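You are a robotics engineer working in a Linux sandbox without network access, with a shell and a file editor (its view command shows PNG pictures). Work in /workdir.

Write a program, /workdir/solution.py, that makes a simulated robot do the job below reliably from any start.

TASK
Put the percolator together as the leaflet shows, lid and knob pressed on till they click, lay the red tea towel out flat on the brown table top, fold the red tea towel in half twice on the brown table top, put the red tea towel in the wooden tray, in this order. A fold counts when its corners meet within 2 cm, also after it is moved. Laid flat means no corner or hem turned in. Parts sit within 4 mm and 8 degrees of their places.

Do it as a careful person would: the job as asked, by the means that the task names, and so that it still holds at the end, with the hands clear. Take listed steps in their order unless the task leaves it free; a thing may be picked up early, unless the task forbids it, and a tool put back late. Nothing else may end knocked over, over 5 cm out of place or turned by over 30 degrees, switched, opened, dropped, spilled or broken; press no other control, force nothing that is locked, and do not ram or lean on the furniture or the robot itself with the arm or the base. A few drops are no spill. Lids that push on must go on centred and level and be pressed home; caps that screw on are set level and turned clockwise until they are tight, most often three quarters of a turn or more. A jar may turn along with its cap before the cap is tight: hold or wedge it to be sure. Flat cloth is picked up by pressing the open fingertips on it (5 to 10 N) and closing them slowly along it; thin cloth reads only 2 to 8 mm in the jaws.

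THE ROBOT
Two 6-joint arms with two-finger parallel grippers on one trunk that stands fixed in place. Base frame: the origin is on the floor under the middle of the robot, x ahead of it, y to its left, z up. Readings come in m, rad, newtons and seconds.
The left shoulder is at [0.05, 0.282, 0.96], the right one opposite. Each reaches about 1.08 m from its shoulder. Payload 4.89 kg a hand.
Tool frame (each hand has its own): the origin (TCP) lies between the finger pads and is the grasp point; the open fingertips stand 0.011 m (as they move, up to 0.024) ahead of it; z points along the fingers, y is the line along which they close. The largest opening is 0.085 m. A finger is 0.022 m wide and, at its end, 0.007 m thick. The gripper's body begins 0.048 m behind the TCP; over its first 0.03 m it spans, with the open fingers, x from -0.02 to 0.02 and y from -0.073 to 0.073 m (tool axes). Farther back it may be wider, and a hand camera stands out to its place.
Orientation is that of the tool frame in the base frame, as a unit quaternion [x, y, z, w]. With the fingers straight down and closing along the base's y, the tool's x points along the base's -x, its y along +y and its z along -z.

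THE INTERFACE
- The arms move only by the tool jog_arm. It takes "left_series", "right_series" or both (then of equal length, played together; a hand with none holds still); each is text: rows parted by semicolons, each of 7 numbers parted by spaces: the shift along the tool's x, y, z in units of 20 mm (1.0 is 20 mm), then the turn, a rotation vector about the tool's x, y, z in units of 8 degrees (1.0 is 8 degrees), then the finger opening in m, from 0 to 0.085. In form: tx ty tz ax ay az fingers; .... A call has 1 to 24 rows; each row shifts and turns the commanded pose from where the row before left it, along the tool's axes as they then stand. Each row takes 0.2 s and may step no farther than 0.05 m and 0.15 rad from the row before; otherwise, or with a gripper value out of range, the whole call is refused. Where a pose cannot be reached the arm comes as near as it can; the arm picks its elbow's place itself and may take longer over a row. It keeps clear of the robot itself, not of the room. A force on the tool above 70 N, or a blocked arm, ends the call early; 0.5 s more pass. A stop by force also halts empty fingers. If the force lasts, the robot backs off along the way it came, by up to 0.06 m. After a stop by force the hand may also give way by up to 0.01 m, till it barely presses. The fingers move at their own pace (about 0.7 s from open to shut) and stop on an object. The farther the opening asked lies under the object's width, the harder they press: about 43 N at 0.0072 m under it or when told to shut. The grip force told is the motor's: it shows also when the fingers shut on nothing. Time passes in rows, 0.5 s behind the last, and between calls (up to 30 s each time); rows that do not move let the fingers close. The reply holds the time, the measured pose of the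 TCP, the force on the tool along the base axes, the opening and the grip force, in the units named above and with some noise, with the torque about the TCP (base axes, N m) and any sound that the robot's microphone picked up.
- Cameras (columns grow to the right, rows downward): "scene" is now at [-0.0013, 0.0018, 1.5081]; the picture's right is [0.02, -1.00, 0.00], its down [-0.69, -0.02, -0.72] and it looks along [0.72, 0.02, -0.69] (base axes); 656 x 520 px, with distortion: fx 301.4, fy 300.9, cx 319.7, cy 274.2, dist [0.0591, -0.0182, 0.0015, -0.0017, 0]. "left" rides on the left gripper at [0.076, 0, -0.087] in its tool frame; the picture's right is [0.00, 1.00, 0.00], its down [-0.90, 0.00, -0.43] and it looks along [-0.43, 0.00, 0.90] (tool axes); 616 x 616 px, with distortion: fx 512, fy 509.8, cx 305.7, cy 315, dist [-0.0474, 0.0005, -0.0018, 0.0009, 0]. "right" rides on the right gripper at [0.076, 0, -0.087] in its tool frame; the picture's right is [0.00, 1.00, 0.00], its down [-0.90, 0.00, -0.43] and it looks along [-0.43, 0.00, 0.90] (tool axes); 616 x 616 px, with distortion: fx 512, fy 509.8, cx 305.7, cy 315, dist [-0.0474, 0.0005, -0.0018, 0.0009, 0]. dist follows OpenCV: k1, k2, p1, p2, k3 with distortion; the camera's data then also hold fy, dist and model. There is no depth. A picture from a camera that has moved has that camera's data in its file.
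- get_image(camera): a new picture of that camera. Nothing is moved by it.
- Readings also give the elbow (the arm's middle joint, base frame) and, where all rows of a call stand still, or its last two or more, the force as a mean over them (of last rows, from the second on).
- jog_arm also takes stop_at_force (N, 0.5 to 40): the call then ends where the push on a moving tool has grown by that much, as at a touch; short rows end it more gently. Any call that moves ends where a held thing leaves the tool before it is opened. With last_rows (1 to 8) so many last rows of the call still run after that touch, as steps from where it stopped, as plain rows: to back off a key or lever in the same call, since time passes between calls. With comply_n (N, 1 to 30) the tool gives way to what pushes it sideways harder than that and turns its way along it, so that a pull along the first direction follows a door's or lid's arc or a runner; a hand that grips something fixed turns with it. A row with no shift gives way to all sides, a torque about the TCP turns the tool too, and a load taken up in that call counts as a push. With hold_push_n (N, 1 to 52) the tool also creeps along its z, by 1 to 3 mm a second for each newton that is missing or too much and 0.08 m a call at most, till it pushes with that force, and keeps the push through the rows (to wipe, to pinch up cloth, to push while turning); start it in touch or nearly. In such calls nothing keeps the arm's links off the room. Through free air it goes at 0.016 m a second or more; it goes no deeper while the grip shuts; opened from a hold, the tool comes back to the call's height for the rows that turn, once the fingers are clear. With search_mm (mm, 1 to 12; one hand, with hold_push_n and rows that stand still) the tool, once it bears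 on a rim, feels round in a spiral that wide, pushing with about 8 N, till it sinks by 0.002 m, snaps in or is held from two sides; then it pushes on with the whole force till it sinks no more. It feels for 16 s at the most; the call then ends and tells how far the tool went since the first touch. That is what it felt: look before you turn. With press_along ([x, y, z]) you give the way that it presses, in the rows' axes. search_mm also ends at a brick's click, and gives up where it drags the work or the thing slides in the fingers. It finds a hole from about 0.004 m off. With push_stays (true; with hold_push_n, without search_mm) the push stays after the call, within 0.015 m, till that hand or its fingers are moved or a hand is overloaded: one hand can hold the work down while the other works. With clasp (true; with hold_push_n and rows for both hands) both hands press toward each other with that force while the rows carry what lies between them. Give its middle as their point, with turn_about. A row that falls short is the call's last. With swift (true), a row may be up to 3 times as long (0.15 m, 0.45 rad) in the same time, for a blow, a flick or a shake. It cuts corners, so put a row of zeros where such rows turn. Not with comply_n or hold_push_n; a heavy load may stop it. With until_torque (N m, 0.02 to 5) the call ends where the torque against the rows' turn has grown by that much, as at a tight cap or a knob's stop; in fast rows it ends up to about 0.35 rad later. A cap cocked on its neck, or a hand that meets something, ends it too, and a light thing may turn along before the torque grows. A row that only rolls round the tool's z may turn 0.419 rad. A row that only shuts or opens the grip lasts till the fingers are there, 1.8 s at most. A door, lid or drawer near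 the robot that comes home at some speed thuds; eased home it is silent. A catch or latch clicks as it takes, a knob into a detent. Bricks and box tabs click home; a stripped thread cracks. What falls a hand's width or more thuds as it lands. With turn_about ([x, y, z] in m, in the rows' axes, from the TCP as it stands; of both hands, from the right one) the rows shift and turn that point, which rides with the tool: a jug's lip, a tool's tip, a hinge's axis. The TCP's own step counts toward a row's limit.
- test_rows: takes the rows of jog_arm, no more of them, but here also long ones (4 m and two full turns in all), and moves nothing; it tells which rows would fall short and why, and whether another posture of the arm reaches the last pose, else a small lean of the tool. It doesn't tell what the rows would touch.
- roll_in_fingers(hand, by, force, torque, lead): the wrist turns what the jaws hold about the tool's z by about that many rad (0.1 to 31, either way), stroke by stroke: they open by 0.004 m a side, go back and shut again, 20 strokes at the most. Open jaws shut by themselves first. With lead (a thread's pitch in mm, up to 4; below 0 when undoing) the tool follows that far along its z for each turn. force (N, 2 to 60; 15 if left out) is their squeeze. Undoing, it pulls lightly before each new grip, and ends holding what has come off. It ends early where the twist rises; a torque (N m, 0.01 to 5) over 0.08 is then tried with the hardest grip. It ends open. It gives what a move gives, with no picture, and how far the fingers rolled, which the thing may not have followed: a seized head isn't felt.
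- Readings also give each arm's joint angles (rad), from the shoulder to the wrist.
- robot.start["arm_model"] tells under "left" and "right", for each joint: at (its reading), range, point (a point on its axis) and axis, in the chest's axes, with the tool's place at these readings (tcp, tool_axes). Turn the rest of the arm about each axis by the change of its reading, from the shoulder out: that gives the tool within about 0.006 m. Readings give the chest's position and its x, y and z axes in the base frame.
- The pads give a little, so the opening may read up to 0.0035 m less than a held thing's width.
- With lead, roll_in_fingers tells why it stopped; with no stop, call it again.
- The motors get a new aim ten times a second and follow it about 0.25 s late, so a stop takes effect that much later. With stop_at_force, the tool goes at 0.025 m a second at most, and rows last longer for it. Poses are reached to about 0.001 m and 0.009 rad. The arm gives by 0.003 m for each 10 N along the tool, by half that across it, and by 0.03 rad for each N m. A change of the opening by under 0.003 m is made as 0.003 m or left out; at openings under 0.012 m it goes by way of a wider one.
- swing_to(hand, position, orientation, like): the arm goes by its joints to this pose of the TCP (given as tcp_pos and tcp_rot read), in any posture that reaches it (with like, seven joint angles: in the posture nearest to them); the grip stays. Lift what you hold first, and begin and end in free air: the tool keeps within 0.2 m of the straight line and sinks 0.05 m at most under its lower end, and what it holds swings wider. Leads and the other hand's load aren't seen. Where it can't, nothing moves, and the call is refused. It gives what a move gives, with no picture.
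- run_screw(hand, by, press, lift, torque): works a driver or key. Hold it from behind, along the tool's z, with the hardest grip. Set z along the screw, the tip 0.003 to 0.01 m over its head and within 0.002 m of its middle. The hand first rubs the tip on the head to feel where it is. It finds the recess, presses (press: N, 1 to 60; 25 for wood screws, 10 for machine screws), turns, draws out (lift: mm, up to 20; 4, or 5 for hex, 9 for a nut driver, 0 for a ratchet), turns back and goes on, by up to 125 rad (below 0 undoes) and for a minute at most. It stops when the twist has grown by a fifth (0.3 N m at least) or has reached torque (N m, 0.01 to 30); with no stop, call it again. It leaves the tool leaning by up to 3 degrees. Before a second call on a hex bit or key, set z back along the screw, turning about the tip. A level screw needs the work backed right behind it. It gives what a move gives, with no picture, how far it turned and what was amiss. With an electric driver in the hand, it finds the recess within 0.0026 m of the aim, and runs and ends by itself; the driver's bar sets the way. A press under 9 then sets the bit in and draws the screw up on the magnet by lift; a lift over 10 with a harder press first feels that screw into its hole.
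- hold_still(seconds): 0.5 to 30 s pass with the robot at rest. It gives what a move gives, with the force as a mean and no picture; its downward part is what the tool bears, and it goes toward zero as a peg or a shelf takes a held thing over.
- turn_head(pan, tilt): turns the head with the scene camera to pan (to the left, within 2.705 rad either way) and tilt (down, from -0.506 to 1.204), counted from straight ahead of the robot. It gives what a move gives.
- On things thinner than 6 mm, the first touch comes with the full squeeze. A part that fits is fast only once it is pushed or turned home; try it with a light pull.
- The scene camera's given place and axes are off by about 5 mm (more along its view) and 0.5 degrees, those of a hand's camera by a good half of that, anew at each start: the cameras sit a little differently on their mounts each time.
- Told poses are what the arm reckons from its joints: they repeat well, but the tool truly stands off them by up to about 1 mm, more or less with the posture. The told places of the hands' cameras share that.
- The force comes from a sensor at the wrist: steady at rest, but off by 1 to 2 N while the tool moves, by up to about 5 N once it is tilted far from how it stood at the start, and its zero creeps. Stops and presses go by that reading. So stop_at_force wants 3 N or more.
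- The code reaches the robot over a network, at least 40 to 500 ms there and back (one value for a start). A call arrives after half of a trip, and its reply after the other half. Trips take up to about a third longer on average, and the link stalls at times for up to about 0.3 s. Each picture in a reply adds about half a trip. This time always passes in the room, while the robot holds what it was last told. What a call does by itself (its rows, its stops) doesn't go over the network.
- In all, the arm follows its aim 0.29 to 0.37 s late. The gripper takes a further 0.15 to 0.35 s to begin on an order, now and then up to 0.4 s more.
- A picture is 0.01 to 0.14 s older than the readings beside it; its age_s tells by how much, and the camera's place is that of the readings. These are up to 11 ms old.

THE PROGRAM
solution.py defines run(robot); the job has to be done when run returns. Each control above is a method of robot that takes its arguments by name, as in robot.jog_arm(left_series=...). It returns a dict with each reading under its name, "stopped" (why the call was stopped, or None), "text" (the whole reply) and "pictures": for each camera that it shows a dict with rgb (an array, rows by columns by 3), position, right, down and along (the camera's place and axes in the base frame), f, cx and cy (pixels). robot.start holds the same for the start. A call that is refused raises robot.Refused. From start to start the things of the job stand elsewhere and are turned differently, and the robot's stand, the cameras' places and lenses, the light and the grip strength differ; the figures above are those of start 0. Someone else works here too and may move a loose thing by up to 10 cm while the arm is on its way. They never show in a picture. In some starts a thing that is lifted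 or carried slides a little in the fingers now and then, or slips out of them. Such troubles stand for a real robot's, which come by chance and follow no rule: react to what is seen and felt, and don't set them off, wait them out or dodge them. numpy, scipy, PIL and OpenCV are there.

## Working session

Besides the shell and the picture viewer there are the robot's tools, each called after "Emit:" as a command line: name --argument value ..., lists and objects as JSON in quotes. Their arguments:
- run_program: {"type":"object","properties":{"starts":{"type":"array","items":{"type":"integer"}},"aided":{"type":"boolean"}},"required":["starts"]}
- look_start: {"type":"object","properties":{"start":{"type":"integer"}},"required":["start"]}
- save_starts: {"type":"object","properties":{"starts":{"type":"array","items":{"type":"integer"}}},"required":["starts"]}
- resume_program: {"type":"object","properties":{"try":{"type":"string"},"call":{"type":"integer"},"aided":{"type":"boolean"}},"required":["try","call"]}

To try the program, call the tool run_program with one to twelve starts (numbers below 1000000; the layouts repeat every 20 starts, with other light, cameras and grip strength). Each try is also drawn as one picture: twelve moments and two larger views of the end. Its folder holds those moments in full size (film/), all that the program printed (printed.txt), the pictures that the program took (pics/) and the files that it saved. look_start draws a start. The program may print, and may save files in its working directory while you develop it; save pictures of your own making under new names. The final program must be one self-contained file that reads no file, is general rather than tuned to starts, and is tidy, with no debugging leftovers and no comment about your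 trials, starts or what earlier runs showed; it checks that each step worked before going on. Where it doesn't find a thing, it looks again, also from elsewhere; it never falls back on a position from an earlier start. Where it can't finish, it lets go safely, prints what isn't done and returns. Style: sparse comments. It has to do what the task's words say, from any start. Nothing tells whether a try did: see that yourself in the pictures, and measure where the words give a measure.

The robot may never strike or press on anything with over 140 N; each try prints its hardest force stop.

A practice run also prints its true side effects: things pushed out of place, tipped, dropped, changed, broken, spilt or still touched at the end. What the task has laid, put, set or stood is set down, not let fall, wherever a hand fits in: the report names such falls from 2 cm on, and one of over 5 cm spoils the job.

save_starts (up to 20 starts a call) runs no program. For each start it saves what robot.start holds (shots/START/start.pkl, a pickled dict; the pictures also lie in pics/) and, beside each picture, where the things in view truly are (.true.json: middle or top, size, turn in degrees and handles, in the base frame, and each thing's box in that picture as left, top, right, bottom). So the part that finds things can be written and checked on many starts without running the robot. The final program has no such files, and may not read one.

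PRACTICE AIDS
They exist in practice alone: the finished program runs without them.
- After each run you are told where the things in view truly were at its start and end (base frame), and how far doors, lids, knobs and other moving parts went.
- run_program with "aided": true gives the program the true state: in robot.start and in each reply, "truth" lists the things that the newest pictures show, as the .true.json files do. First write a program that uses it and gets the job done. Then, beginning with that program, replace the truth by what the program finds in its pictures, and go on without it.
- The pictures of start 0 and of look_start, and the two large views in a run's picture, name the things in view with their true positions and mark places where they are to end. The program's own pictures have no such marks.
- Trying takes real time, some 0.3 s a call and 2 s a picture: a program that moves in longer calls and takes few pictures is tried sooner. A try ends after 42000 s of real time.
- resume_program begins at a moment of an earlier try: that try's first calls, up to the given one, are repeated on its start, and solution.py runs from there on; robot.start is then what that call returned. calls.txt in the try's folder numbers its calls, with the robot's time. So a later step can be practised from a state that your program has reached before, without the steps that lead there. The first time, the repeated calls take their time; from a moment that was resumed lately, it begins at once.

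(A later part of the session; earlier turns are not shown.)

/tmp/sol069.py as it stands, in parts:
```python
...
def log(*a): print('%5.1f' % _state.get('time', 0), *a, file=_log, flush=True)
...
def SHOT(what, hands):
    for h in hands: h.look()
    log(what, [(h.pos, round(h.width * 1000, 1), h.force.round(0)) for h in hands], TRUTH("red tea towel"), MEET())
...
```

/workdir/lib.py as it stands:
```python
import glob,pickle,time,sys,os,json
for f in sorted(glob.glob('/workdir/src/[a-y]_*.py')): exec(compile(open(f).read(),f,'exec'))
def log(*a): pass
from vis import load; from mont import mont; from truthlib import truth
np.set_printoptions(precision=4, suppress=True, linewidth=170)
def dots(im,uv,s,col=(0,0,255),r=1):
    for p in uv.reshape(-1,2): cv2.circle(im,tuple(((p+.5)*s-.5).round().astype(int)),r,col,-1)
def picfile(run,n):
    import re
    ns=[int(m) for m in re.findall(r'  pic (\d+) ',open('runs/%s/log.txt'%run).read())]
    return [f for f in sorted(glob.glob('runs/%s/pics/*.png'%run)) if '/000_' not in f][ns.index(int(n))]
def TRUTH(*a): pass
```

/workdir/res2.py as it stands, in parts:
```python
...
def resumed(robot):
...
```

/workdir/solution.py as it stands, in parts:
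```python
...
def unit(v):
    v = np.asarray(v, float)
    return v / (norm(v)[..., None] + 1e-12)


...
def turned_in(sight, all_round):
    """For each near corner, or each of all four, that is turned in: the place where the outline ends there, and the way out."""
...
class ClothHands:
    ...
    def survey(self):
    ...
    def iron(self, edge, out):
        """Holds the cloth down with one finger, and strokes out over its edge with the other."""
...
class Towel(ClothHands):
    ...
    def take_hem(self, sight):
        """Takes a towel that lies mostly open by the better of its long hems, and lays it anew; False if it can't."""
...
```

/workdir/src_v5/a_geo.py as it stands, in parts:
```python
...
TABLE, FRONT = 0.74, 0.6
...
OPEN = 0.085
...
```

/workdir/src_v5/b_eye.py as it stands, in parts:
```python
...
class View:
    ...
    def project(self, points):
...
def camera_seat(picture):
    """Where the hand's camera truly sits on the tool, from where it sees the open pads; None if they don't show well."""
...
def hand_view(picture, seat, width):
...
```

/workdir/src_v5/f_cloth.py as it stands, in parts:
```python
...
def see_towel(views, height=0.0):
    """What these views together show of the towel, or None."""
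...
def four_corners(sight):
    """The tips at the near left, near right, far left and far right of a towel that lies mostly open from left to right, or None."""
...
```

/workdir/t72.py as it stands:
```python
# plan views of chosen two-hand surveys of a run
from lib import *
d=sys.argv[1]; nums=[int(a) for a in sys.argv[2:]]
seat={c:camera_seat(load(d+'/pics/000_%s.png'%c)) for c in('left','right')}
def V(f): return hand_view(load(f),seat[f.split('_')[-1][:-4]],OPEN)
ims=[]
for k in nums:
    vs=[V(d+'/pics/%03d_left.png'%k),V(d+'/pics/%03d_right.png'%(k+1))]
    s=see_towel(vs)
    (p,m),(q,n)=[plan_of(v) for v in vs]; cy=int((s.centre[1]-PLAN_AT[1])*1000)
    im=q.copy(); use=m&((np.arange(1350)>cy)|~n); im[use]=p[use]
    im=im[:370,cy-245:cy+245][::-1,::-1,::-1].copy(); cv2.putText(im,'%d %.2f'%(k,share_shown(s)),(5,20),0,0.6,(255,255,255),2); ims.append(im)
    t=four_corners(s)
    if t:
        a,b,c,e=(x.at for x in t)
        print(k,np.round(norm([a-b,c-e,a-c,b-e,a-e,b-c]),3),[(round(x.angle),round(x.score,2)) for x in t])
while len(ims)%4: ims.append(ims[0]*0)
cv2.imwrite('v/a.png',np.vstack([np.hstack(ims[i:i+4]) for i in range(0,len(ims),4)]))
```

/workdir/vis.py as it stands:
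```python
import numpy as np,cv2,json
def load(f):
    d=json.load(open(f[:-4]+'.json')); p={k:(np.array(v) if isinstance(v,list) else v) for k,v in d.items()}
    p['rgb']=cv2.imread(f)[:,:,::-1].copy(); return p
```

View /workdir/v/a.png

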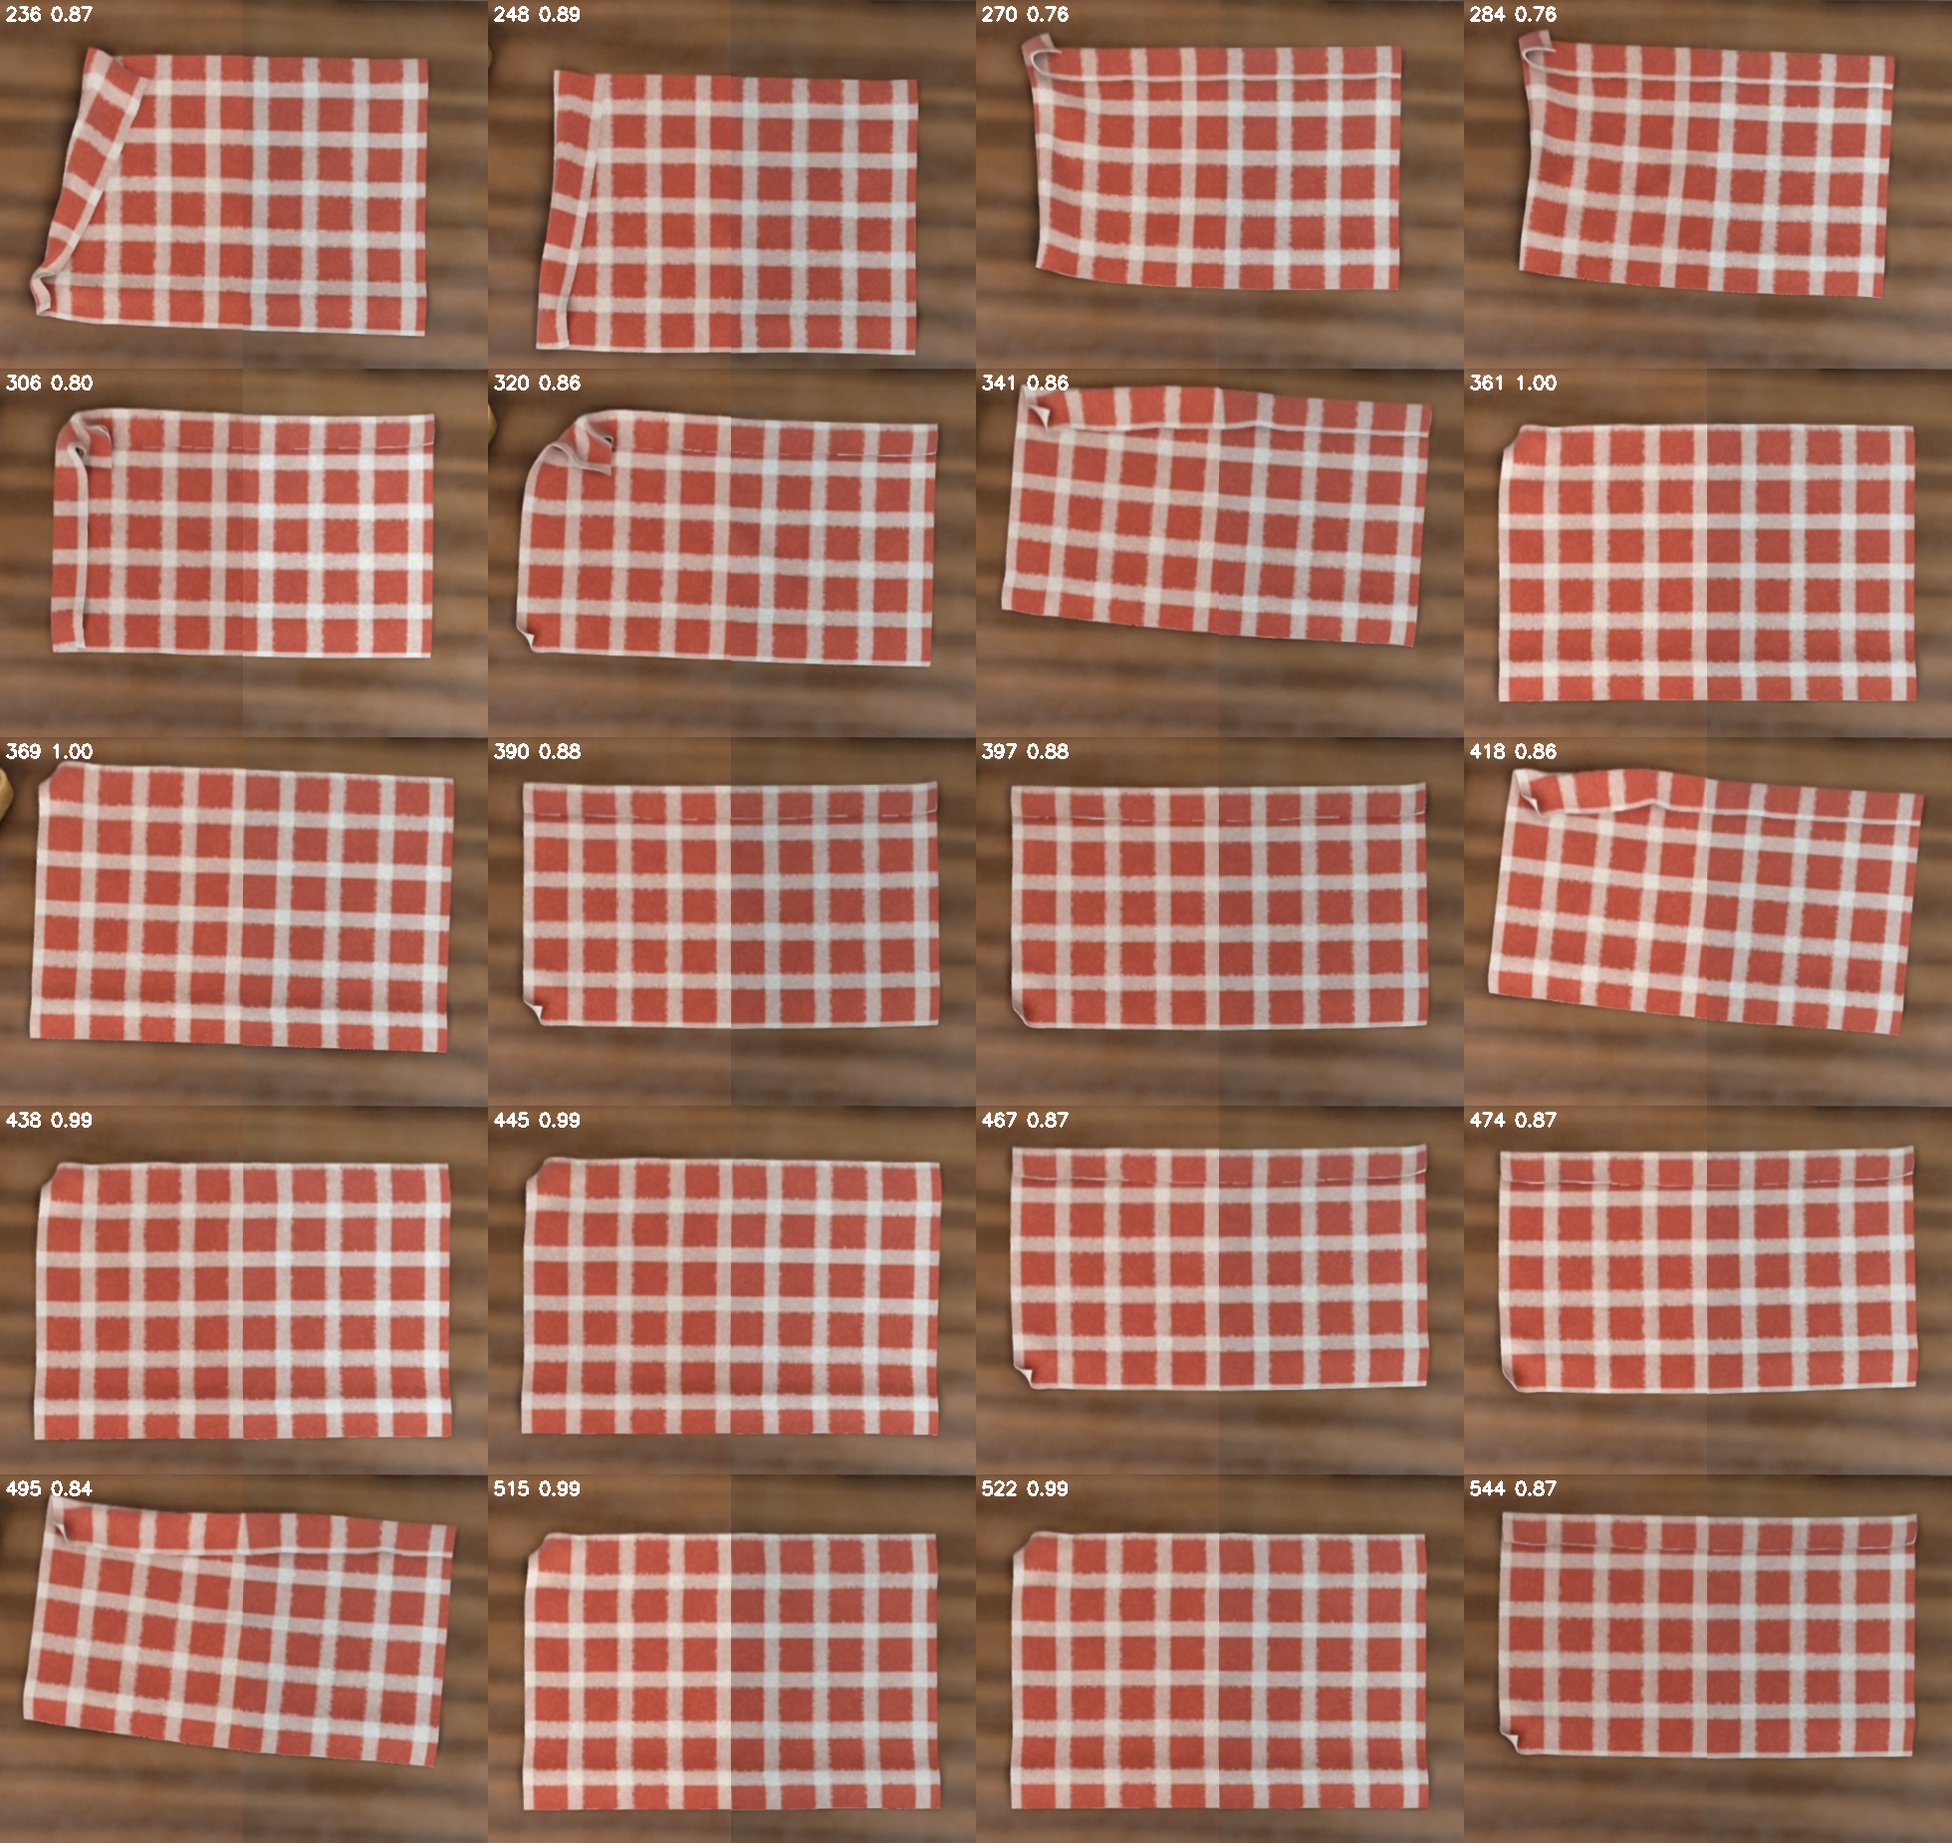

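```bash
cd /workdir; ls runs/074_start1067/pics | sed -n '/^38[5-9]/p;/^39[0-9]/p;/^40[0-9]/p' | grep png | tr '\n' ' '; echo; sed -n '290,325p' runs/074_start1067/calls.txt | cut -c1-150; cat res2.py; cat dev/y3.py; cat dev/dbg.py; cat full.sh
```

```text
386_scene.png 390_left.png 391_right.png 397_left.png 398_right.png 400_left.png 401_right.png 
290 636.6 s jog_arm
291 639.9 s jog_arm
292 640.0 s get_image
293 642.1 s jog_arm
294 644.0 s jog_arm
295 648.2 s jog_arm
296 648.3 s get_image
297 648.4 s get_image
298 652.6 s jog_arm
299 652.7 s get_image
300 652.8 s get_image
301 655.0 s jog_arm
302 657.6 s jog_arm
303 660.2 s jog_arm
304 662.8 s jog_arm
305 667.9 s jog_arm
306 670.2 s jog_arm
307 674.0 s jog_arm
308 675.1 s hold_still
309 679.4 s jog_arm
310 683.5 s jog_arm
311 685.3 s jog_arm
312 690.3 s jog_arm
313 692.3 s jog_arm
314 696.4 s jog_arm
315 696.5 s get_image
316 696.6 s get_image
317 699.8 s jog_arm
318 701.8 s jog_arm
319 708.3 s jog_arm
320 710.5 s jog_arm
321 713.7 s jog_arm
322 713.7 s get_image
323 713.8 s get_image
324 717.6 s jog_arm
325 717.7 s get_image
# res.py RUN devfile : builds solution.py for resume_program (embeds arm model, camera seats, pot and tray)
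import sys,re
exec(open('lib.py').read())
run='runs/'+sys.argv[1]; n=int(run.split('start')[-1])%20
st=pickle.load(open('shots/%d/start.pkl'%n,'rb'))
seats={c:[a.tolist() for a in camera_seat(load(run+'/pics/000_%s.png'%c))] for c in('left','right')}

pot,spout='[0.85,-0.44,0.74]','0.0'
T=truth(n)['wooden tray inside']
def plain(o):
    if isinstance(o,dict): return {k:plain(v) for k,v in o.items()}
    return o.tolist() if hasattr(o,'tolist') else o
pre='''
_MODEL=%r
_SEATS=%r
def resumed(robot):
    global camera_seat
    spy=Spy(robot); start=dict(robot.hold_still(seconds=0.5)); start['arm_model']=_MODEL; start['pictures']={'left':'left','right':'right'}
    spy.start=start; camera_seat=lambda c:[np.array(a) for a in _SEATS[c]]
    rig=Rig(spy)
    for h in (rig.left,rig.right): h.asked=min(OPEN,h.width) if h.width>0.009 else 0
    pot=Assembly(rig); pot.places[POT.name]=np.array(%s); pot.spout=%s; pot.done=list(PARTS)
    towel=Towel(rig,pot.pot_posts()); towel.tray=Oblong(np.array(%r),toward(%r),*TRAY); towel.centre=np.array([0.77,0.0])
    return rig,pot,towel
'''%(plain(st['arm_model']),seats,pot,spout,T['top'][:2],T['yaw']+90)
src=''.join(open(f).read() for f in sorted(glob.glob('src/[a-y]_*.py')))
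open('solution.py','w').write(src+open('dev/dbg.py').read()+pre+open(sys.argv[2]).read())
def run(robot):
    rig,pot,t=resumed(robot); t.centre=np.array([0.78,0.0]); t.short_lays=3; t.ironed=True
    try:
        sight,under=t.spread(); log('flat, under',under)
    except (Again,Trouble) as why: log('STOP',why)


np.set_printoptions(precision=4, suppress=True, linewidth=200)
_log = open('log.txt', 'w')
_state = {}
def log(*a): print('%5.1f' % _state.get('time', 0), *a, file=_log, flush=True)
_N={'pot':'percolator pot','pump stem':'pump stem','basket':'grounds basket','spreader disc':'spreader disc','lid':'percolator lid','knob':'lid knob'}
def TRUTH(s):
    t=_state.get('truth',{}).get(_N.get(getattr(s,'name',None),s))
    return t and {k:t[k] for k in(('own_corners','lies_open','top_z') if 'own_corners' in t else ('centre','tilt','foot_top_z')) if k in t}
CAP=9e9
class Cap(Exception): pass
class Spy:
    def __init__(s, robot): s._r=robot; s.start=robot.start; s.Refused=robot.Refused; s.n=0
    def __getattr__(s, k):
        f=getattr(s._r,k)
        def g(**kw):
            if _state.get('time',0)>CAP: raise Cap()
            r=f(**kw); s.n+=1
            if 'time' in r: _state['time']=r['time']
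            if r.get('stopped'): log('  STOPPED',repr(r['stopped']))
            for t in r.get('truth') or []: _state.setdefault('truth',{})[t['name']]=t
            if k=='get_image': log('  pic',s.n,kw['camera'])
            else:
                ex=[l[:160] for l in r['text'].split('\n') if l and not l.startswith(('stops so far','left_','right_','time','chest','head','left joints','right joints'))]
                if ex: log('  !!',s.n,ex)
            return r
        return g
def SHOT(what, hands):
    for h in hands: h.look()
    log(what, [(h.pos, round(h.width * 1000, 1), h.force.round(0)) for h in hands], TRUTH("red tea towel"), MEET())
def SCENE(what, hands):
    hands=list(hands); hands[0].rig.scene()
    log(what, [(h.pos, round(h.width * 1000, 1)) for h in hands], TRUTH("red tea towel"), MEET())
def MEET():
    t=TRUTH("red tea towel")
    if not t: return ''
    k=np.array(t['own_corners']); d=norm(k[:,None]-k)[np.triu_indices(4,1)]
    return 'MEET %s'%np.sort(d*1000).round().astype(int) if d.min()<0.04 else ''
def SPANS(sight):
    near, far = midline(sight.mask); line = unit(far - near); side = left_of(line); mid = (near + far) / 2
    w = [2 * span_at(sight.mask, p, line, a)[1] for p, a in ((near, 0.025), (mid, 0), (far, -0.025))]
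    d = [2 * span_at(sight.mask, mid, side, a)[1] for a in (w[1] / 2 - 0.028, 0, 0.028 - w[1] / 2)]
    return 'W', np.round(np.array(w) * 1000), 'D', np.round(np.array(d) * 1000)
if 'Again' in globals(): Again.__init__=lambda s,*a:(log('AGAIN',*a),Exception.__init__(s,*a))[1]
#!/bin/bash
# full.sh CAP : dev build of the whole program
cd /workdir; cat src/[a-z]_*.py dev/dbg.py dev/r2.py > solution.py; echo "CAP=${1:-900}" >> solution.py; python3 -m pyflakes solution.py 2>/dev/null; python3 -c "import ast;ast.parse(open('solution.py').read())"
```

```bash
cd /workdir && python3 - <<'E'
from lib import *
d='runs/074_start1067'
seat={c:camera_seat(load(d+'/pics/000_%s.png'%c)) for c in('left','right')}
def V(f): return hand_view(load(f),seat[f.split('_')[-1][:-4]],OPEN)
ims=[]
for k in (390,397,467,474,544,551,619,626):
    vs=[V(d+'/pics/%03d_left.png'%k),V(d+'/pics/%03d_right.png'%(k+1))]
    s=see_towel(vs); c=four_corners(s)[0].at
    for v in vs:
        xs,ys=np.meshgrid(np.linspace(0.05,-0.04,360),np.linspace(0.04,-0.05,360),indexing='ij')
        uv=v.project(np.dstack([c[0]+xs,c[1]+ys,np.full(xs.shape,TABLE)])).astype(np.float32)
        im=cv2.remap(v.rgb,uv,None,cv2.INTER_CUBIC)[:,:,::-1].copy(); cv2.putText(im,str(k),(5,20),0,0.7,(255,255,255),2); ims.append(im)
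cv2.imwrite('v/a.png',np.vstack([np.hstack(ims[i:i+4]) for i in range(0,len(ims),4)]))
E
```

```text
(no output)
```

View /workdir/v/a.png

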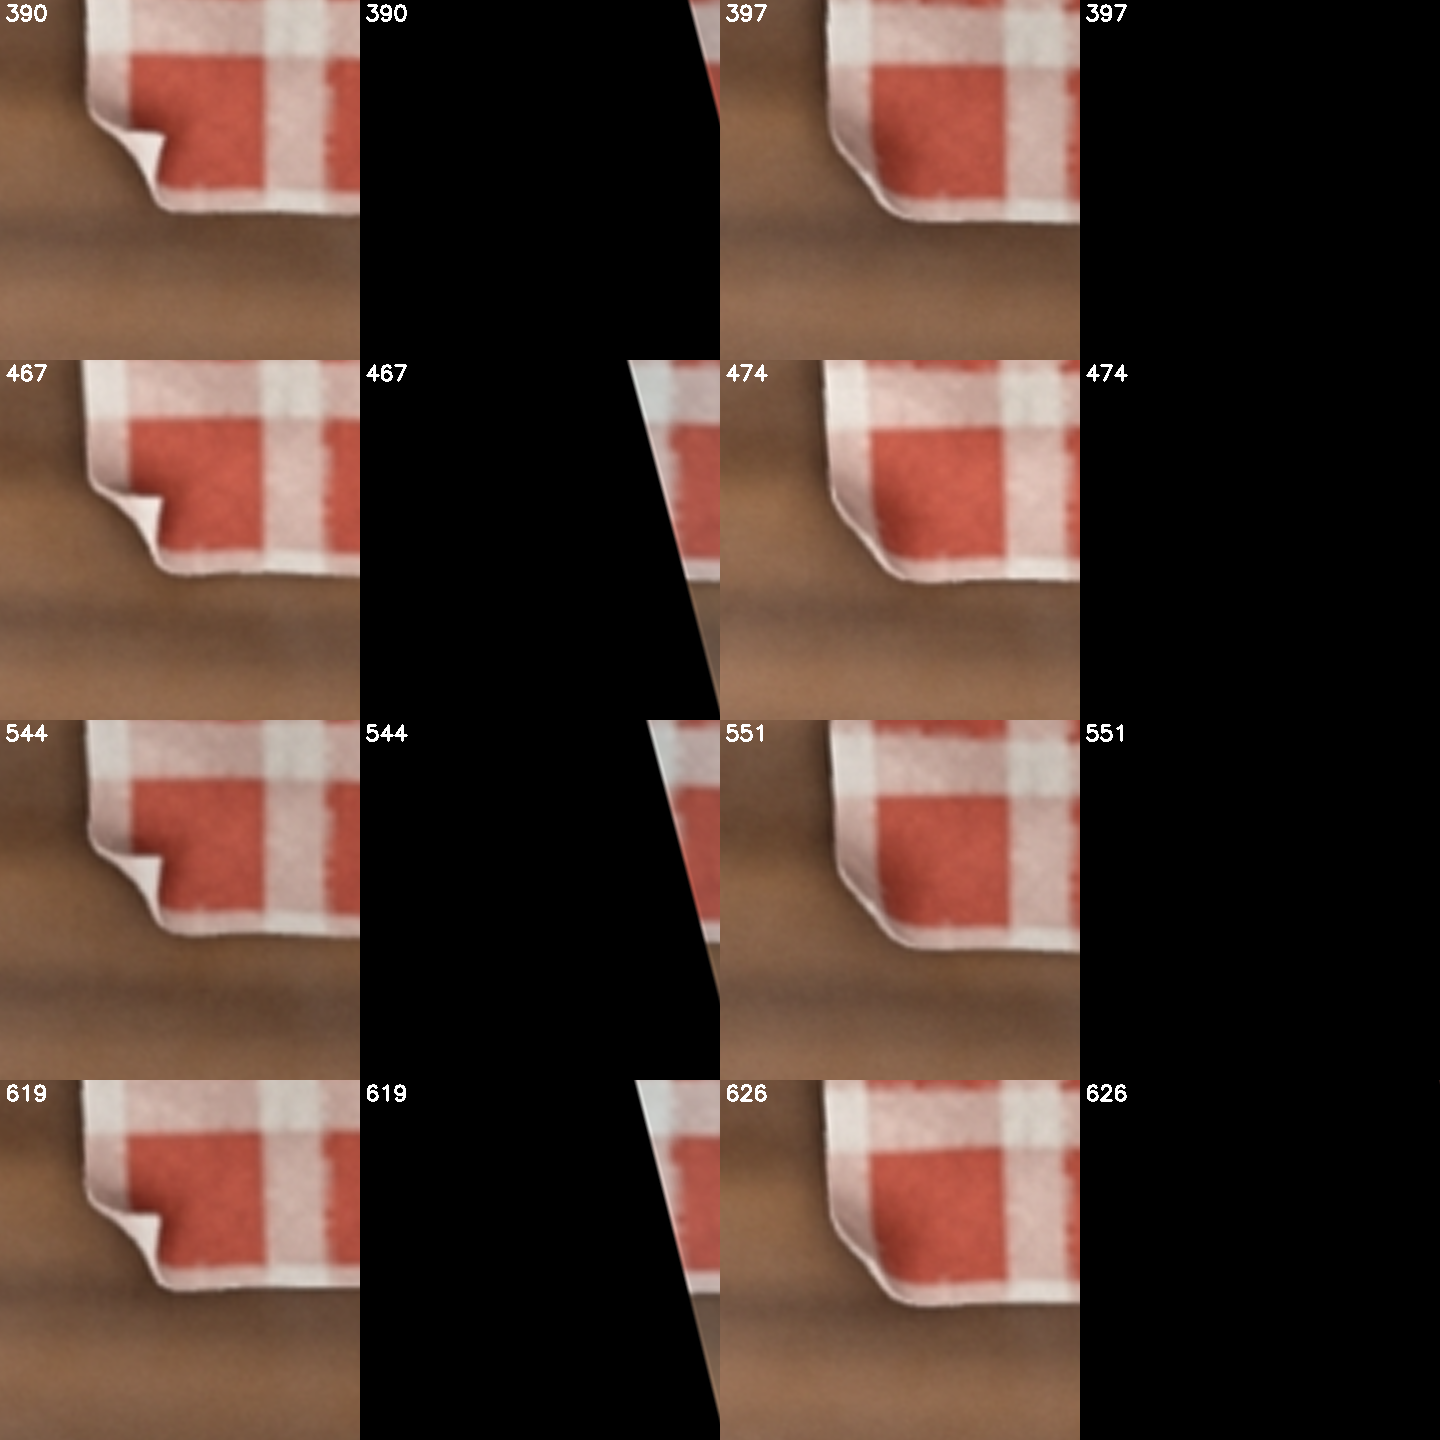

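```bash
cd /workdir && cat > dev/y5.py <<'E'
def run(robot):
    rig,pot,t=resumed(robot); t.centre=np.array([0.78,0.0])
    try:
        for i in range(4):
            sight=t.survey()
            cs=turned_in(sight,False); tips=four_corners(sight); log('turned',cs,[(round(x.angle),round(x.score,2)) for x in tips])
            if not cs: cs=[(tips[0].at,unit(np.array([-1.,1.])))]
            t.iron(*cs[0])
            SHOT('after',[rig.left])
        t.survey()
    except (Again,Trouble) as why: log('STOP',why)
E
sed -n '386,398p' runs/074_start1067/calls.txt; python3 res2.py 074_start1067 dev/y5.py
```

```text
386 865.0 s jog_arm
387 869.2 s jog_arm
388 869.3 s get_image
389 869.4 s get_image
390 872.6 s jog_arm
391 874.5 s jog_arm
392 880.5 s jog_arm
393 882.7 s jog_arm
394 885.7 s jog_arm
395 885.8 s get_image
396 885.9 s get_image
397 889.6 s jog_arm
398 889.7 s get_image
```

Emit:
resume_program --try "074_start1067" --call 389 --aided true

```text
start 1067: the program ran to its end; ended at 940 s after 44 calls; force stops 0; side effects: none; picture: runs/075_start1067/film.png
truly, at the start (base frame, m): percolator pot middle [0.893, -0.164, 0.802], turned 98.0 degrees; pump stem middle [0.794, -0.404, 0.798], turned -3.0 degrees; grounds basket middle [0.752, -0.066, 0.759], turned 169.0 degrees; spreader disc middle [0.877, -0.39, 0.747], turned 159.0 degrees; percolator lid middle [0.752, -0.27, 0.754], turned 13.0 degrees; lid knob middle [0.764, -0.153, 0.753], turned 72.0 degrees; red tea towel middle [0.856, 0.155, 0.757], its own corners [[0.768, 0.169, 0.741], [0.867, 0.187, 0.742], [1.019, 0.205, 0.741], [0.848, 0.041, 0.741]], 29% lying open; brown table top top [0.91, 0.1, 0.74], turned -90.0 degrees; wooden tray inside top [0.851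, 0.428, 0.744], turned -120.0 degrees
truly, at the end (base frame, m): percolator pot middle [0.848, -0.457, 0.802], turned 98.0 degrees; percolator lid middle [0.849, -0.459, 0.873], turned 18.0 degrees; lid knob middle [0.849, -0.459, 0.89], turned 67.0 degrees; red tea towel middle [0.774, 0.007, 0.741], its own corners [[0.913, -0.199, 0.742], [0.642, -0.203, 0.741], [0.633, 0.215, 0.741], [0.89, 0.188, 0.741]], 100% lying open; brown table top top [0.91, 0.1, 0.74], turned -90.0 degrees; wooden tray inside top [0.851, 0.428, 0.744], turned -120.0 degrees
```

```bash
cd /workdir && cut -c1-330 runs/075_start1067/log.txt | grep -v ' pic '; ls runs/075_start1067/pics | grep png | tr '\n' ' '
```

```text
871.9 sight True [ 0.7812 -0.0027] [([0.642, 0.207], 88, np.float64(0.72)), ([0.919, -0.209], 92, np.float64(0.62)), ([0.645, -0.212], 89, np.float64(0.58)), ([0.92, 0.179], 123, np.float64(-1.6))] {'own_corners': [[0.918, -0.208, 0.742], [0.645, -0.212, 0.741], [0.641, 0.207, 0.741], [0.897, 0.18, 0.741]], 'lies_open': 1.0, 'to
871.9 turned [] [(88, np.float64(0.72)), (89, np.float64(0.58)), (90, -0.5), (92, np.float64(0.62))]
871.9 iron [0.6417 0.2066] [-0.7071  0.7071] 0.082
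877.5 anchored [(array([0.6797, 0.1677, 0.7703]), 0.0, array([-1., -0.,  1.]))] {'own_corners': [[0.918, -0.208, 0.742], [0.645, -0.212, 0.741], [0.641, 0.207, 0.741], [0.897, 0.18, 0.741]], 'lies_open': 1.0, 'top_z': 0.752} 
883.4 swept [(array([0.6501, 0.1987, 0.7532]), 82.5, array([ 0., -2.,  6.]))] {'own_corners': [[0.917, -0.207, 0.742], [0.645, -0.209, 0.741], [0.638, 0.209, 0.741], [0.896, 0.18, 0.741]], 'lies_open': 0.99, 'top_z': 0.752} 
885.7 after [(array([0.649 , 0.1988, 0.8013]), 81.8, array([-1., -0.,  0.]))] {'own_corners': [[0.917, -0.207, 0.742], [0.645, -0.209, 0.741], [0.639, 0.208, 0.741], [0.896, 0.181, 0.741]], 'lies_open': 0.99, 'top_z': 0.752} 
888.8 sight True [ 0.7802 -0.0003] [([0.64, 0.209], 90, np.float64(0.77)), ([0.645, -0.21], 90, np.float64(0.6)), ([0.918, -0.208], 93, np.float64(0.58)), ([0.919, 0.181], 120, np.float64(-1.49))] {'own_corners': [[0.917, -0.207, 0.742], [0.645, -0.209, 0.741], [0.639, 0.208, 0.741], [0.896, 0.181, 0.741]], 'lies_open': 0.99, 't
888.8 turned [] [(90, np.float64(0.77)), (90, np.float64(0.6)), (90, -0.5), (93, np.float64(0.58))]
888.8 iron [0.6399 0.2089] [-0.7071  0.7071] 0.082
894.1 anchored [(array([0.679 , 0.1702, 0.7703]), 0.0, array([-1., -0.,  0.]))] {'own_corners': [[0.917, -0.207, 0.742], [0.645, -0.209, 0.741], [0.639, 0.208, 0.741], [0.896, 0.181, 0.741]], 'lies_open': 0.99, 'top_z': 0.752} 
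900.2 swept [(array([0.6478, 0.2012, 0.7532]), 82.8, array([ 0., -2.,  6.]))] {'own_corners': [[0.915, -0.204, 0.742], [0.644, -0.207, 0.741], [0.636, 0.211, 0.741], [0.894, 0.183, 0.741]], 'lies_open': 0.98, 'top_z': 0.752} 
902.5 after [(array([0.6471, 0.2021, 0.8009]), 81.8, array([-1., -1.,  0.]))] {'own_corners': [[0.915, -0.204, 0.742], [0.644, -0.207, 0.741], [0.636, 0.21, 0.741], [0.893, 0.184, 0.741]], 'lies_open': 0.98, 'top_z': 0.752} 
905.8 sight True [0.7784 0.0025] [([0.637, 0.21], 93, np.float64(0.71)), ([0.644, -0.208], 90, np.float64(0.6)), ([0.917, -0.205], 93, np.float64(0.59)), ([0.916, 0.185], 120, np.float64(-1.43))] {'own_corners': [[0.915, -0.204, 0.742], [0.644, -0.207, 0.741], [0.636, 0.21, 0.741], [0.893, 0.184, 0.741]], 'lies_open': 0.98, 'top
905.8 turned [] [(93, np.float64(0.71)), (90, np.float64(0.6)), (90, -0.5), (93, np.float64(0.59))]
905.8 iron [0.6369 0.2104] [-0.7071  0.7071] 0.07
911.2 anchored [(array([0.6753, 0.1715, 0.7708]), 0.0, array([-1., -1.,  0.]))] {'own_corners': [[0.915, -0.204, 0.742], [0.644, -0.207, 0.741], [0.636, 0.21, 0.741], [0.893, 0.184, 0.741]], 'lies_open': 0.98, 'top_z': 0.752} 
917.2 swept [(array([0.6495, 0.1988, 0.7575]), 71.3, array([-0., -2.,  3.]))] {'own_corners': [[0.914, -0.202, 0.742], [0.643, -0.205, 0.741], [0.634, 0.213, 0.741], [0.892, 0.186, 0.741]], 'lies_open': 0.99, 'top_z': 0.752} 
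919.5 after [(array([0.6483, 0.1992, 0.8059]), 70.9, array([-1., -1.,  0.]))] {'own_corners': [[0.914, -0.202, 0.742], [0.643, -0.205, 0.741], [0.635, 0.212, 0.741], [0.891, 0.186, 0.741]], 'lies_open': 0.99, 'top_z': 0.752} 
922.6 sight True [0.7771 0.0048] [([0.635, 0.213], 89, np.float64(0.73)), ([0.643, -0.205], 90, np.float64(0.55)), ([0.915, -0.201], 95, np.float64(0.54)), ([0.914, 0.186], 121, np.float64(-1.5))] {'own_corners': [[0.914, -0.202, 0.742], [0.643, -0.205, 0.741], [0.635, 0.212, 0.741], [0.891, 0.186, 0.741]], 'lies_open': 0.99, 't
922.6 turned [] [(89, np.float64(0.73)), (90, np.float64(0.55)), (90, -0.5), (95, np.float64(0.54))]
922.6 iron [0.6349 0.2129] [-0.7071  0.7071] 0.07
928.0 anchored [(array([0.6747, 0.1739, 0.7709]), 0.0, array([-0., -0.,  1.]))] {'own_corners': [[0.914, -0.202, 0.742], [0.643, -0.205, 0.741], [0.635, 0.212, 0.741], [0.891, 0.186, 0.741]], 'lies_open': 0.99, 'top_z': 0.752} 
933.8 swept [(array([0.6468, 0.2008, 0.7576]), 70.9, array([ 0., -2.,  4.]))] {'own_corners': [[0.913, -0.199, 0.742], [0.642, -0.203, 0.741], [0.632, 0.215, 0.741], [0.89, 0.188, 0.741]], 'lies_open': 1.0, 'top_z': 0.752} 
936.0 after [(array([0.6462, 0.2019, 0.8058]), 70.3, array([-1., -1.,  0.]))] {'own_corners': [[0.913, -0.199, 0.742], [0.642, -0.203, 0.741], [0.633, 0.215, 0.741], [0.89, 0.188, 0.741]], 'lies_open': 1.0, 'top_z': 0.752} 
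939.3 sight True [0.7758 0.0071] [([0.633, 0.215], 87, np.float64(0.68)), ([0.916, -0.199], 90, np.float64(0.66)), ([0.642, -0.203], 88, np.float64(0.44)), ([0.913, 0.189], 118, np.float64(-1.34))] {'own_corners': [[0.913, -0.199, 0.742], [0.642, -0.203, 0.741], [0.633, 0.215, 0.741], [0.89, 0.188, 0.741]], 'lies_open': 1.0, 'to
443_right.png 446_left.png 447_right.png 451_left.png 453_left.png 455_left.png 457_left.png 458_right.png 461_left.png 463_left.png 465_left.png 467_left.png 468_right.png 471_left.png 473_left.png 475_left.png 478_left.png 479_right.png 482_left.png 484_left.png 486_left.png 488_left.png 489_right.png 
```

```bash
cd /workdir && cat > dev/y5.py <<'E'
def run(robot):
    rig,pot,t=resumed(robot); t.centre=np.array([0.78,0.0]); t.laid_flat=True; t.ironed=True
    try:
        t.take_hem(t.survey())
        for i in range(3):
            sight=t.survey()
            cs=turned_in(sight,False); tips=four_corners(sight); log('turned',cs,[(round(x.angle),round(x.score,2)) for x in tips])
            if not cs: break
            t.iron(*cs[0])
            SHOT('after',[rig.left])
        t.survey()
    except (Again,Trouble) as why: log('STOP',why)
E
python3 res2.py 074_start1067 dev/y5.py
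```

```text
(no output)
```

Emit:
resume_program --try "074_start1067" --call 389 --aided true

```text
start 1067: the program ran to its end; ended at 974 s after 65 calls; force stops 0; side effects: none; picture: runs/076_start1067/film.png
truly, at the start (base frame, m): percolator pot middle [0.893, -0.164, 0.802], turned 98.0 degrees; pump stem middle [0.794, -0.404, 0.798], turned -3.0 degrees; grounds basket middle [0.752, -0.066, 0.759], turned 169.0 degrees; spreader disc middle [0.877, -0.39, 0.747], turned 159.0 degrees; percolator lid middle [0.752, -0.27, 0.754], turned 13.0 degrees; lid knob middle [0.764, -0.153, 0.753], turned 72.0 degrees; red tea towel middle [0.856, 0.155, 0.757], its own corners [[0.768, 0.169, 0.741], [0.867, 0.187, 0.742], [1.019, 0.205, 0.741], [0.848, 0.041, 0.741]], 29% lying open; brown table top top [0.91, 0.1, 0.74], turned -90.0 degrees; wooden tray inside top [0.851, 0.428, 0.744], turned -120.0 degrees
truly, at the end (base frame, m): percolator pot middle [0.848, -0.457, 0.802], turned 98.0 degrees; percolator lid middle [0.849, -0.459, 0.873], turned 18.0 degrees; lid knob middle [0.849, -0.459, 0.89], turned 67.0 degrees; red tea towel middle [0.82, 0.015, 0.741], its own corners [[0.691, -0.193, 0.741], [0.897, -0.19, 0.753], [0.899, 0.222, 0.746], [0.699, 0.21, 0.76]], 90% lying open; brown table top top [0.91, 0.1, 0.74], turned -90.0 degrees; wooden tray inside top [0.851, 0.428, 0.744], turned -120.0 degrees
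```

```bash
cd /workdir && cp clean_v5.py solution.py; cut -c1-400 runs/076_start1067/log.txt | grep -v ' pic ' | tail -32; ls runs/076_start1067/pics | grep png | tr '\n' ' '
```

```text
875.9 moved? 0.02 -0.02 0.17 7618 5712
878.3 over [(array([0.6781, 0.1875, 0.7693]), 44.6, array([-1., -0.,  1.])), (array([ 0.6811, -0.1911,  0.7688]), 44.6, array([-0.,  1., -1.]))] {'own_corners': [[0.918, -0.208, 0.742], [0.645, -0.212, 0.741], [0.641, 0.207, 0.741], [0.897, 0.18, 0.741]], 'lies_open': 1.0, 'top_z': 0.752} 
883.8 level [np.float64(-0.2), np.float64(-0.3)] [np.float64(1.8), np.float64(1.6)]
891.7 shut [(array([0.699 , 0.1881, 0.7656]), 2.3, array([-4., -2.,  9.])), (array([ 0.7021, -0.1918,  0.7658]), 2.3, array([-4.,  1., 10.]))] {'own_corners': [[0.909, -0.212, 0.742], [0.684, -0.212, 0.741], [0.683, 0.208, 0.741], [0.89, 0.178, 0.741]], 'lies_open': 0.85, 'top_z': 0.758} 
893.5 lifted [(array([0.6989, 0.1883, 0.7718]), 2.3, array([-1., -1.,  0.])), (array([ 0.7024, -0.1917,  0.7701]), 2.3, array([-0.,  1., -1.]))] {'own_corners': [[0.909, -0.212, 0.742], [0.684, -0.212, 0.741], [0.683, 0.208, 0.741], [0.891, 0.178, 0.741]], 'lies_open': 0.85, 'top_z': 0.765} 
898.6 hung [(array([0.5606, 0.1593, 1.0551]), 2.3), (array([ 0.5605, -0.1607,  1.0545]), 2.3)] {'own_corners': [[0.561, -0.199, 0.809], [0.555, -0.181, 1.013], [0.555, 0.18, 1.018], [0.554, 0.156, 0.823]], 'lies_open': 0.21, 'top_z': 1.047} 
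903.3   STOPPED "stopped in row 17 (left hand): the force on the tool changed by as much as was asked; the commanded pose now lies on the row's line, as far along as the tool got"
903.3   !! 22 ["stopped in row 17 (left hand): the force on the tool changed by as much as was asked; the commanded pose now lies on the row's line, as far along as the tool go"]
903.3 taut 0.3838017847795917 [-0.7 -3.9  0.2] [ 0.   2.7 -2. ]
903.3 short 0 [2.3, 2.3]
910.0 covered 1.0 (0.42+0.01j) {'own_corners': [[0.692, -0.207, 0.741], [0.885, -0.211, 0.748], [0.886, 0.209, 0.752], [0.713, 0.186, 0.757]], 'lies_open': 0.77, 'top_z': 0.779}
910.0 down [(array([0.8865, 0.1909, 0.7851]), 2.3, array([-0., -5.,  0.])), (array([ 0.8861, -0.193 ,  0.7866]), 2.3, array([-0.,  5.,  1.]))] {'own_corners': [[0.692, -0.207, 0.741], [0.885, -0.211, 0.747], [0.886, 0.209, 0.752], [0.713, 0.186, 0.757]], 'lies_open': 0.77, 'top_z': 0.779} 
912.4 opened [(array([0.9028, 0.1918, 0.79  ]), 34.7, array([-0., -2.,  0.])), (array([ 0.9026, -0.1943,  0.7916]), 34.7, array([-1.,  1.,  0.]))] {'own_corners': [[0.695, -0.203, 0.741], [0.901, -0.202, 0.753], [0.909, 0.21, 0.746], [0.716, 0.191, 0.757]], 'lies_open': 0.87, 'top_z': 0.757} 
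918.8 sight True [0.8165 0.0024] [([0.694, -0.203], 94, np.float64(0.63)), ([0.943, 0.211], 87, np.float64(0.56)), ([0.937, -0.205], 84, np.float64(0.23)), ([0.703, 0.191], 128, np.float64(-1.61))] {'own_corners': [[0.695, -0.203, 0.741], [0.901, -0.202, 0.753], [0.909, 0.21, 0.746], [0.716, 0.191, 0.757]], 'lies_open': 0.87, 'top_z': 0.757}
918.8 turned [(array([0.7122, 0.1991]), array([-0.6967,  0.7174]))] [(90, -0.5), (94, np.float64(0.63)), (87, np.float64(0.56)), (84, np.float64(0.23))]
918.8 iron [0.7122 0.1991] [-0.6967  0.7174] 0.082
924.2 anchored [(array([0.75  , 0.1599, 0.7709]), 0.0, array([-1., -1.,  0.]))] {'own_corners': [[0.695, -0.203, 0.741], [0.901, -0.202, 0.753], [0.909, 0.21, 0.746], [0.716, 0.191, 0.757]], 'lies_open': 0.87, 'top_z': 0.757} 
930.1 swept [(array([0.7197, 0.1913, 0.7532]), 82.8, array([-0., -1.,  3.]))] {'own_corners': [[0.693, -0.199, 0.741], [0.899, -0.197, 0.753], [0.905, 0.214, 0.746], [0.705, 0.205, 0.76]], 'lies_open': 0.87, 'top_z': 0.76} 
932.4 after [(array([0.7199, 0.1915, 0.8019]), 82.5, array([-1., -1.,  0.]))] {'own_corners': [[0.693, -0.199, 0.741], [0.899, -0.197, 0.753], [0.905, 0.215, 0.746], [0.705, 0.205, 0.76]], 'lies_open': 0.87, 'top_z': 0.76} 
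935.7 sight True [0.8138 0.0078] [([0.693, -0.198], 94, np.float64(0.63)), ([0.94, 0.216], 86, np.float64(0.44)), ([0.934, -0.201], 87, np.float64(0.31)), ([0.698, 0.202], 122, np.float64(-1.42))] {'own_corners': [[0.693, -0.199, 0.741], [0.899, -0.197, 0.753], [0.905, 0.215, 0.746], [0.705, 0.205, 0.76]], 'lies_open': 0.87, 'top_z': 0.76}
935.7 turned [(array([0.705, 0.207]), array([-0.6999,  0.7142]))] [(90, -0.5), (94, np.float64(0.63)), (86, np.float64(0.44)), (87, np.float64(0.31))]
935.7 iron [0.705 0.207] [-0.6999  0.7142] 0.082
941.1 anchored [(array([0.7433, 0.1683, 0.7708]), 0.0, array([-1., -1.,  0.]))] {'own_corners': [[0.693, -0.199, 0.741], [0.899, -0.197, 0.753], [0.905, 0.215, 0.746], [0.705, 0.205, 0.76]], 'lies_open': 0.87, 'top_z': 0.76} 
947.0 swept [(array([0.7132, 0.1987, 0.7531]), 82.5, array([ 0., -2.,  5.]))] {'own_corners': [[0.693, -0.198, 0.741], [0.898, -0.196, 0.753], [0.905, 0.215, 0.746], [0.704, 0.206, 0.76]], 'lies_open': 0.88, 'top_z': 0.76} 
949.3 after [(array([0.7127, 0.1996, 0.8007]), 81.8, array([-1., -1.,  0.]))] {'own_corners': [[0.693, -0.197, 0.741], [0.898, -0.195, 0.753], [0.904, 0.216, 0.746], [0.703, 0.206, 0.76]], 'lies_open': 0.88, 'top_z': 0.76} 
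952.6 sight True [0.8127 0.0092] [([0.694, -0.197], 98, np.float64(0.51)), ([0.939, 0.218], 84, np.float64(0.33)), ([0.934, -0.199], 83, np.float64(0.23))] {'own_corners': [[0.693, -0.197, 0.741], [0.898, -0.195, 0.753], [0.904, 0.216, 0.746], [0.703, 0.206, 0.76]], 'lies_open': 0.88, 'top_z': 0.76}
952.6 turned [(array([0.703, 0.208]), array([-0.7018,  0.7124]))] [(90, -0.5), (98, np.float64(0.51)), (84, np.float64(0.33)), (83, np.float64(0.23))]
952.6 iron [0.703 0.208] [-0.7018  0.7124] 0.082
958.0 anchored [(array([0.7413, 0.1694, 0.7709]), 0.0, array([-1., -1.,  0.]))] {'own_corners': [[0.693, -0.197, 0.741], [0.898, -0.195, 0.753], [0.904, 0.216, 0.746], [0.703, 0.206, 0.76]], 'lies_open': 0.88, 'top_z': 0.76} 
968.4 swept [(array([0.7111, 0.1997, 0.753 ]), 83.2, array([ 0., -2.,  5.]))] {'own_corners': [[0.691, -0.194, 0.741], [0.897, -0.19, 0.753], [0.899, 0.221, 0.746], [0.699, 0.211, 0.76]], 'lies_open': 0.9, 'top_z': 0.76} 
970.7 after [(array([0.7109, 0.2002, 0.8015]), 82.8, array([-1., -1.,  0.]))] {'own_corners': [[0.691, -0.193, 0.741], [0.897, -0.19, 0.753], [0.899, 0.222, 0.746], [0.699, 0.21, 0.76]], 'lies_open': 0.9, 'top_z': 0.76} 
974.0 sight True [0.8096 0.014 ] [([0.691, -0.192], 98, np.float64(0.5)), ([0.934, 0.224], 85, np.float64(0.4)), ([0.932, -0.193], 85, np.float64(0.34)), ([0.692, 0.208], 120, np.float64(-1.29))] {'own_corners': [[0.691, -0.193, 0.741], [0.897, -0.19, 0.753], [0.899, 0.222, 0.746], [0.699, 0.21, 0.76]], 'lies_open': 0.9, 'top_z': 0.76}
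444_right.png 447_left.png 448_right.png 450_left.png 451_right.png 453_left.png 454_right.png 459_left.png 460_right.png 462_left.png 463_right.png 466_scene.png 470_scene.png 471_left.png 472_right.png 474_left.png 475_right.png 478_left.png 479_right.png 482_left.png 484_left.png 486_left.png 488_left.png 489_right.png 492_left.png 494_left.png 496_left.png 498_left.png 499_right.png 502_left.png 505_left.png 507_left.png 509_left.png 510_right.png 
```

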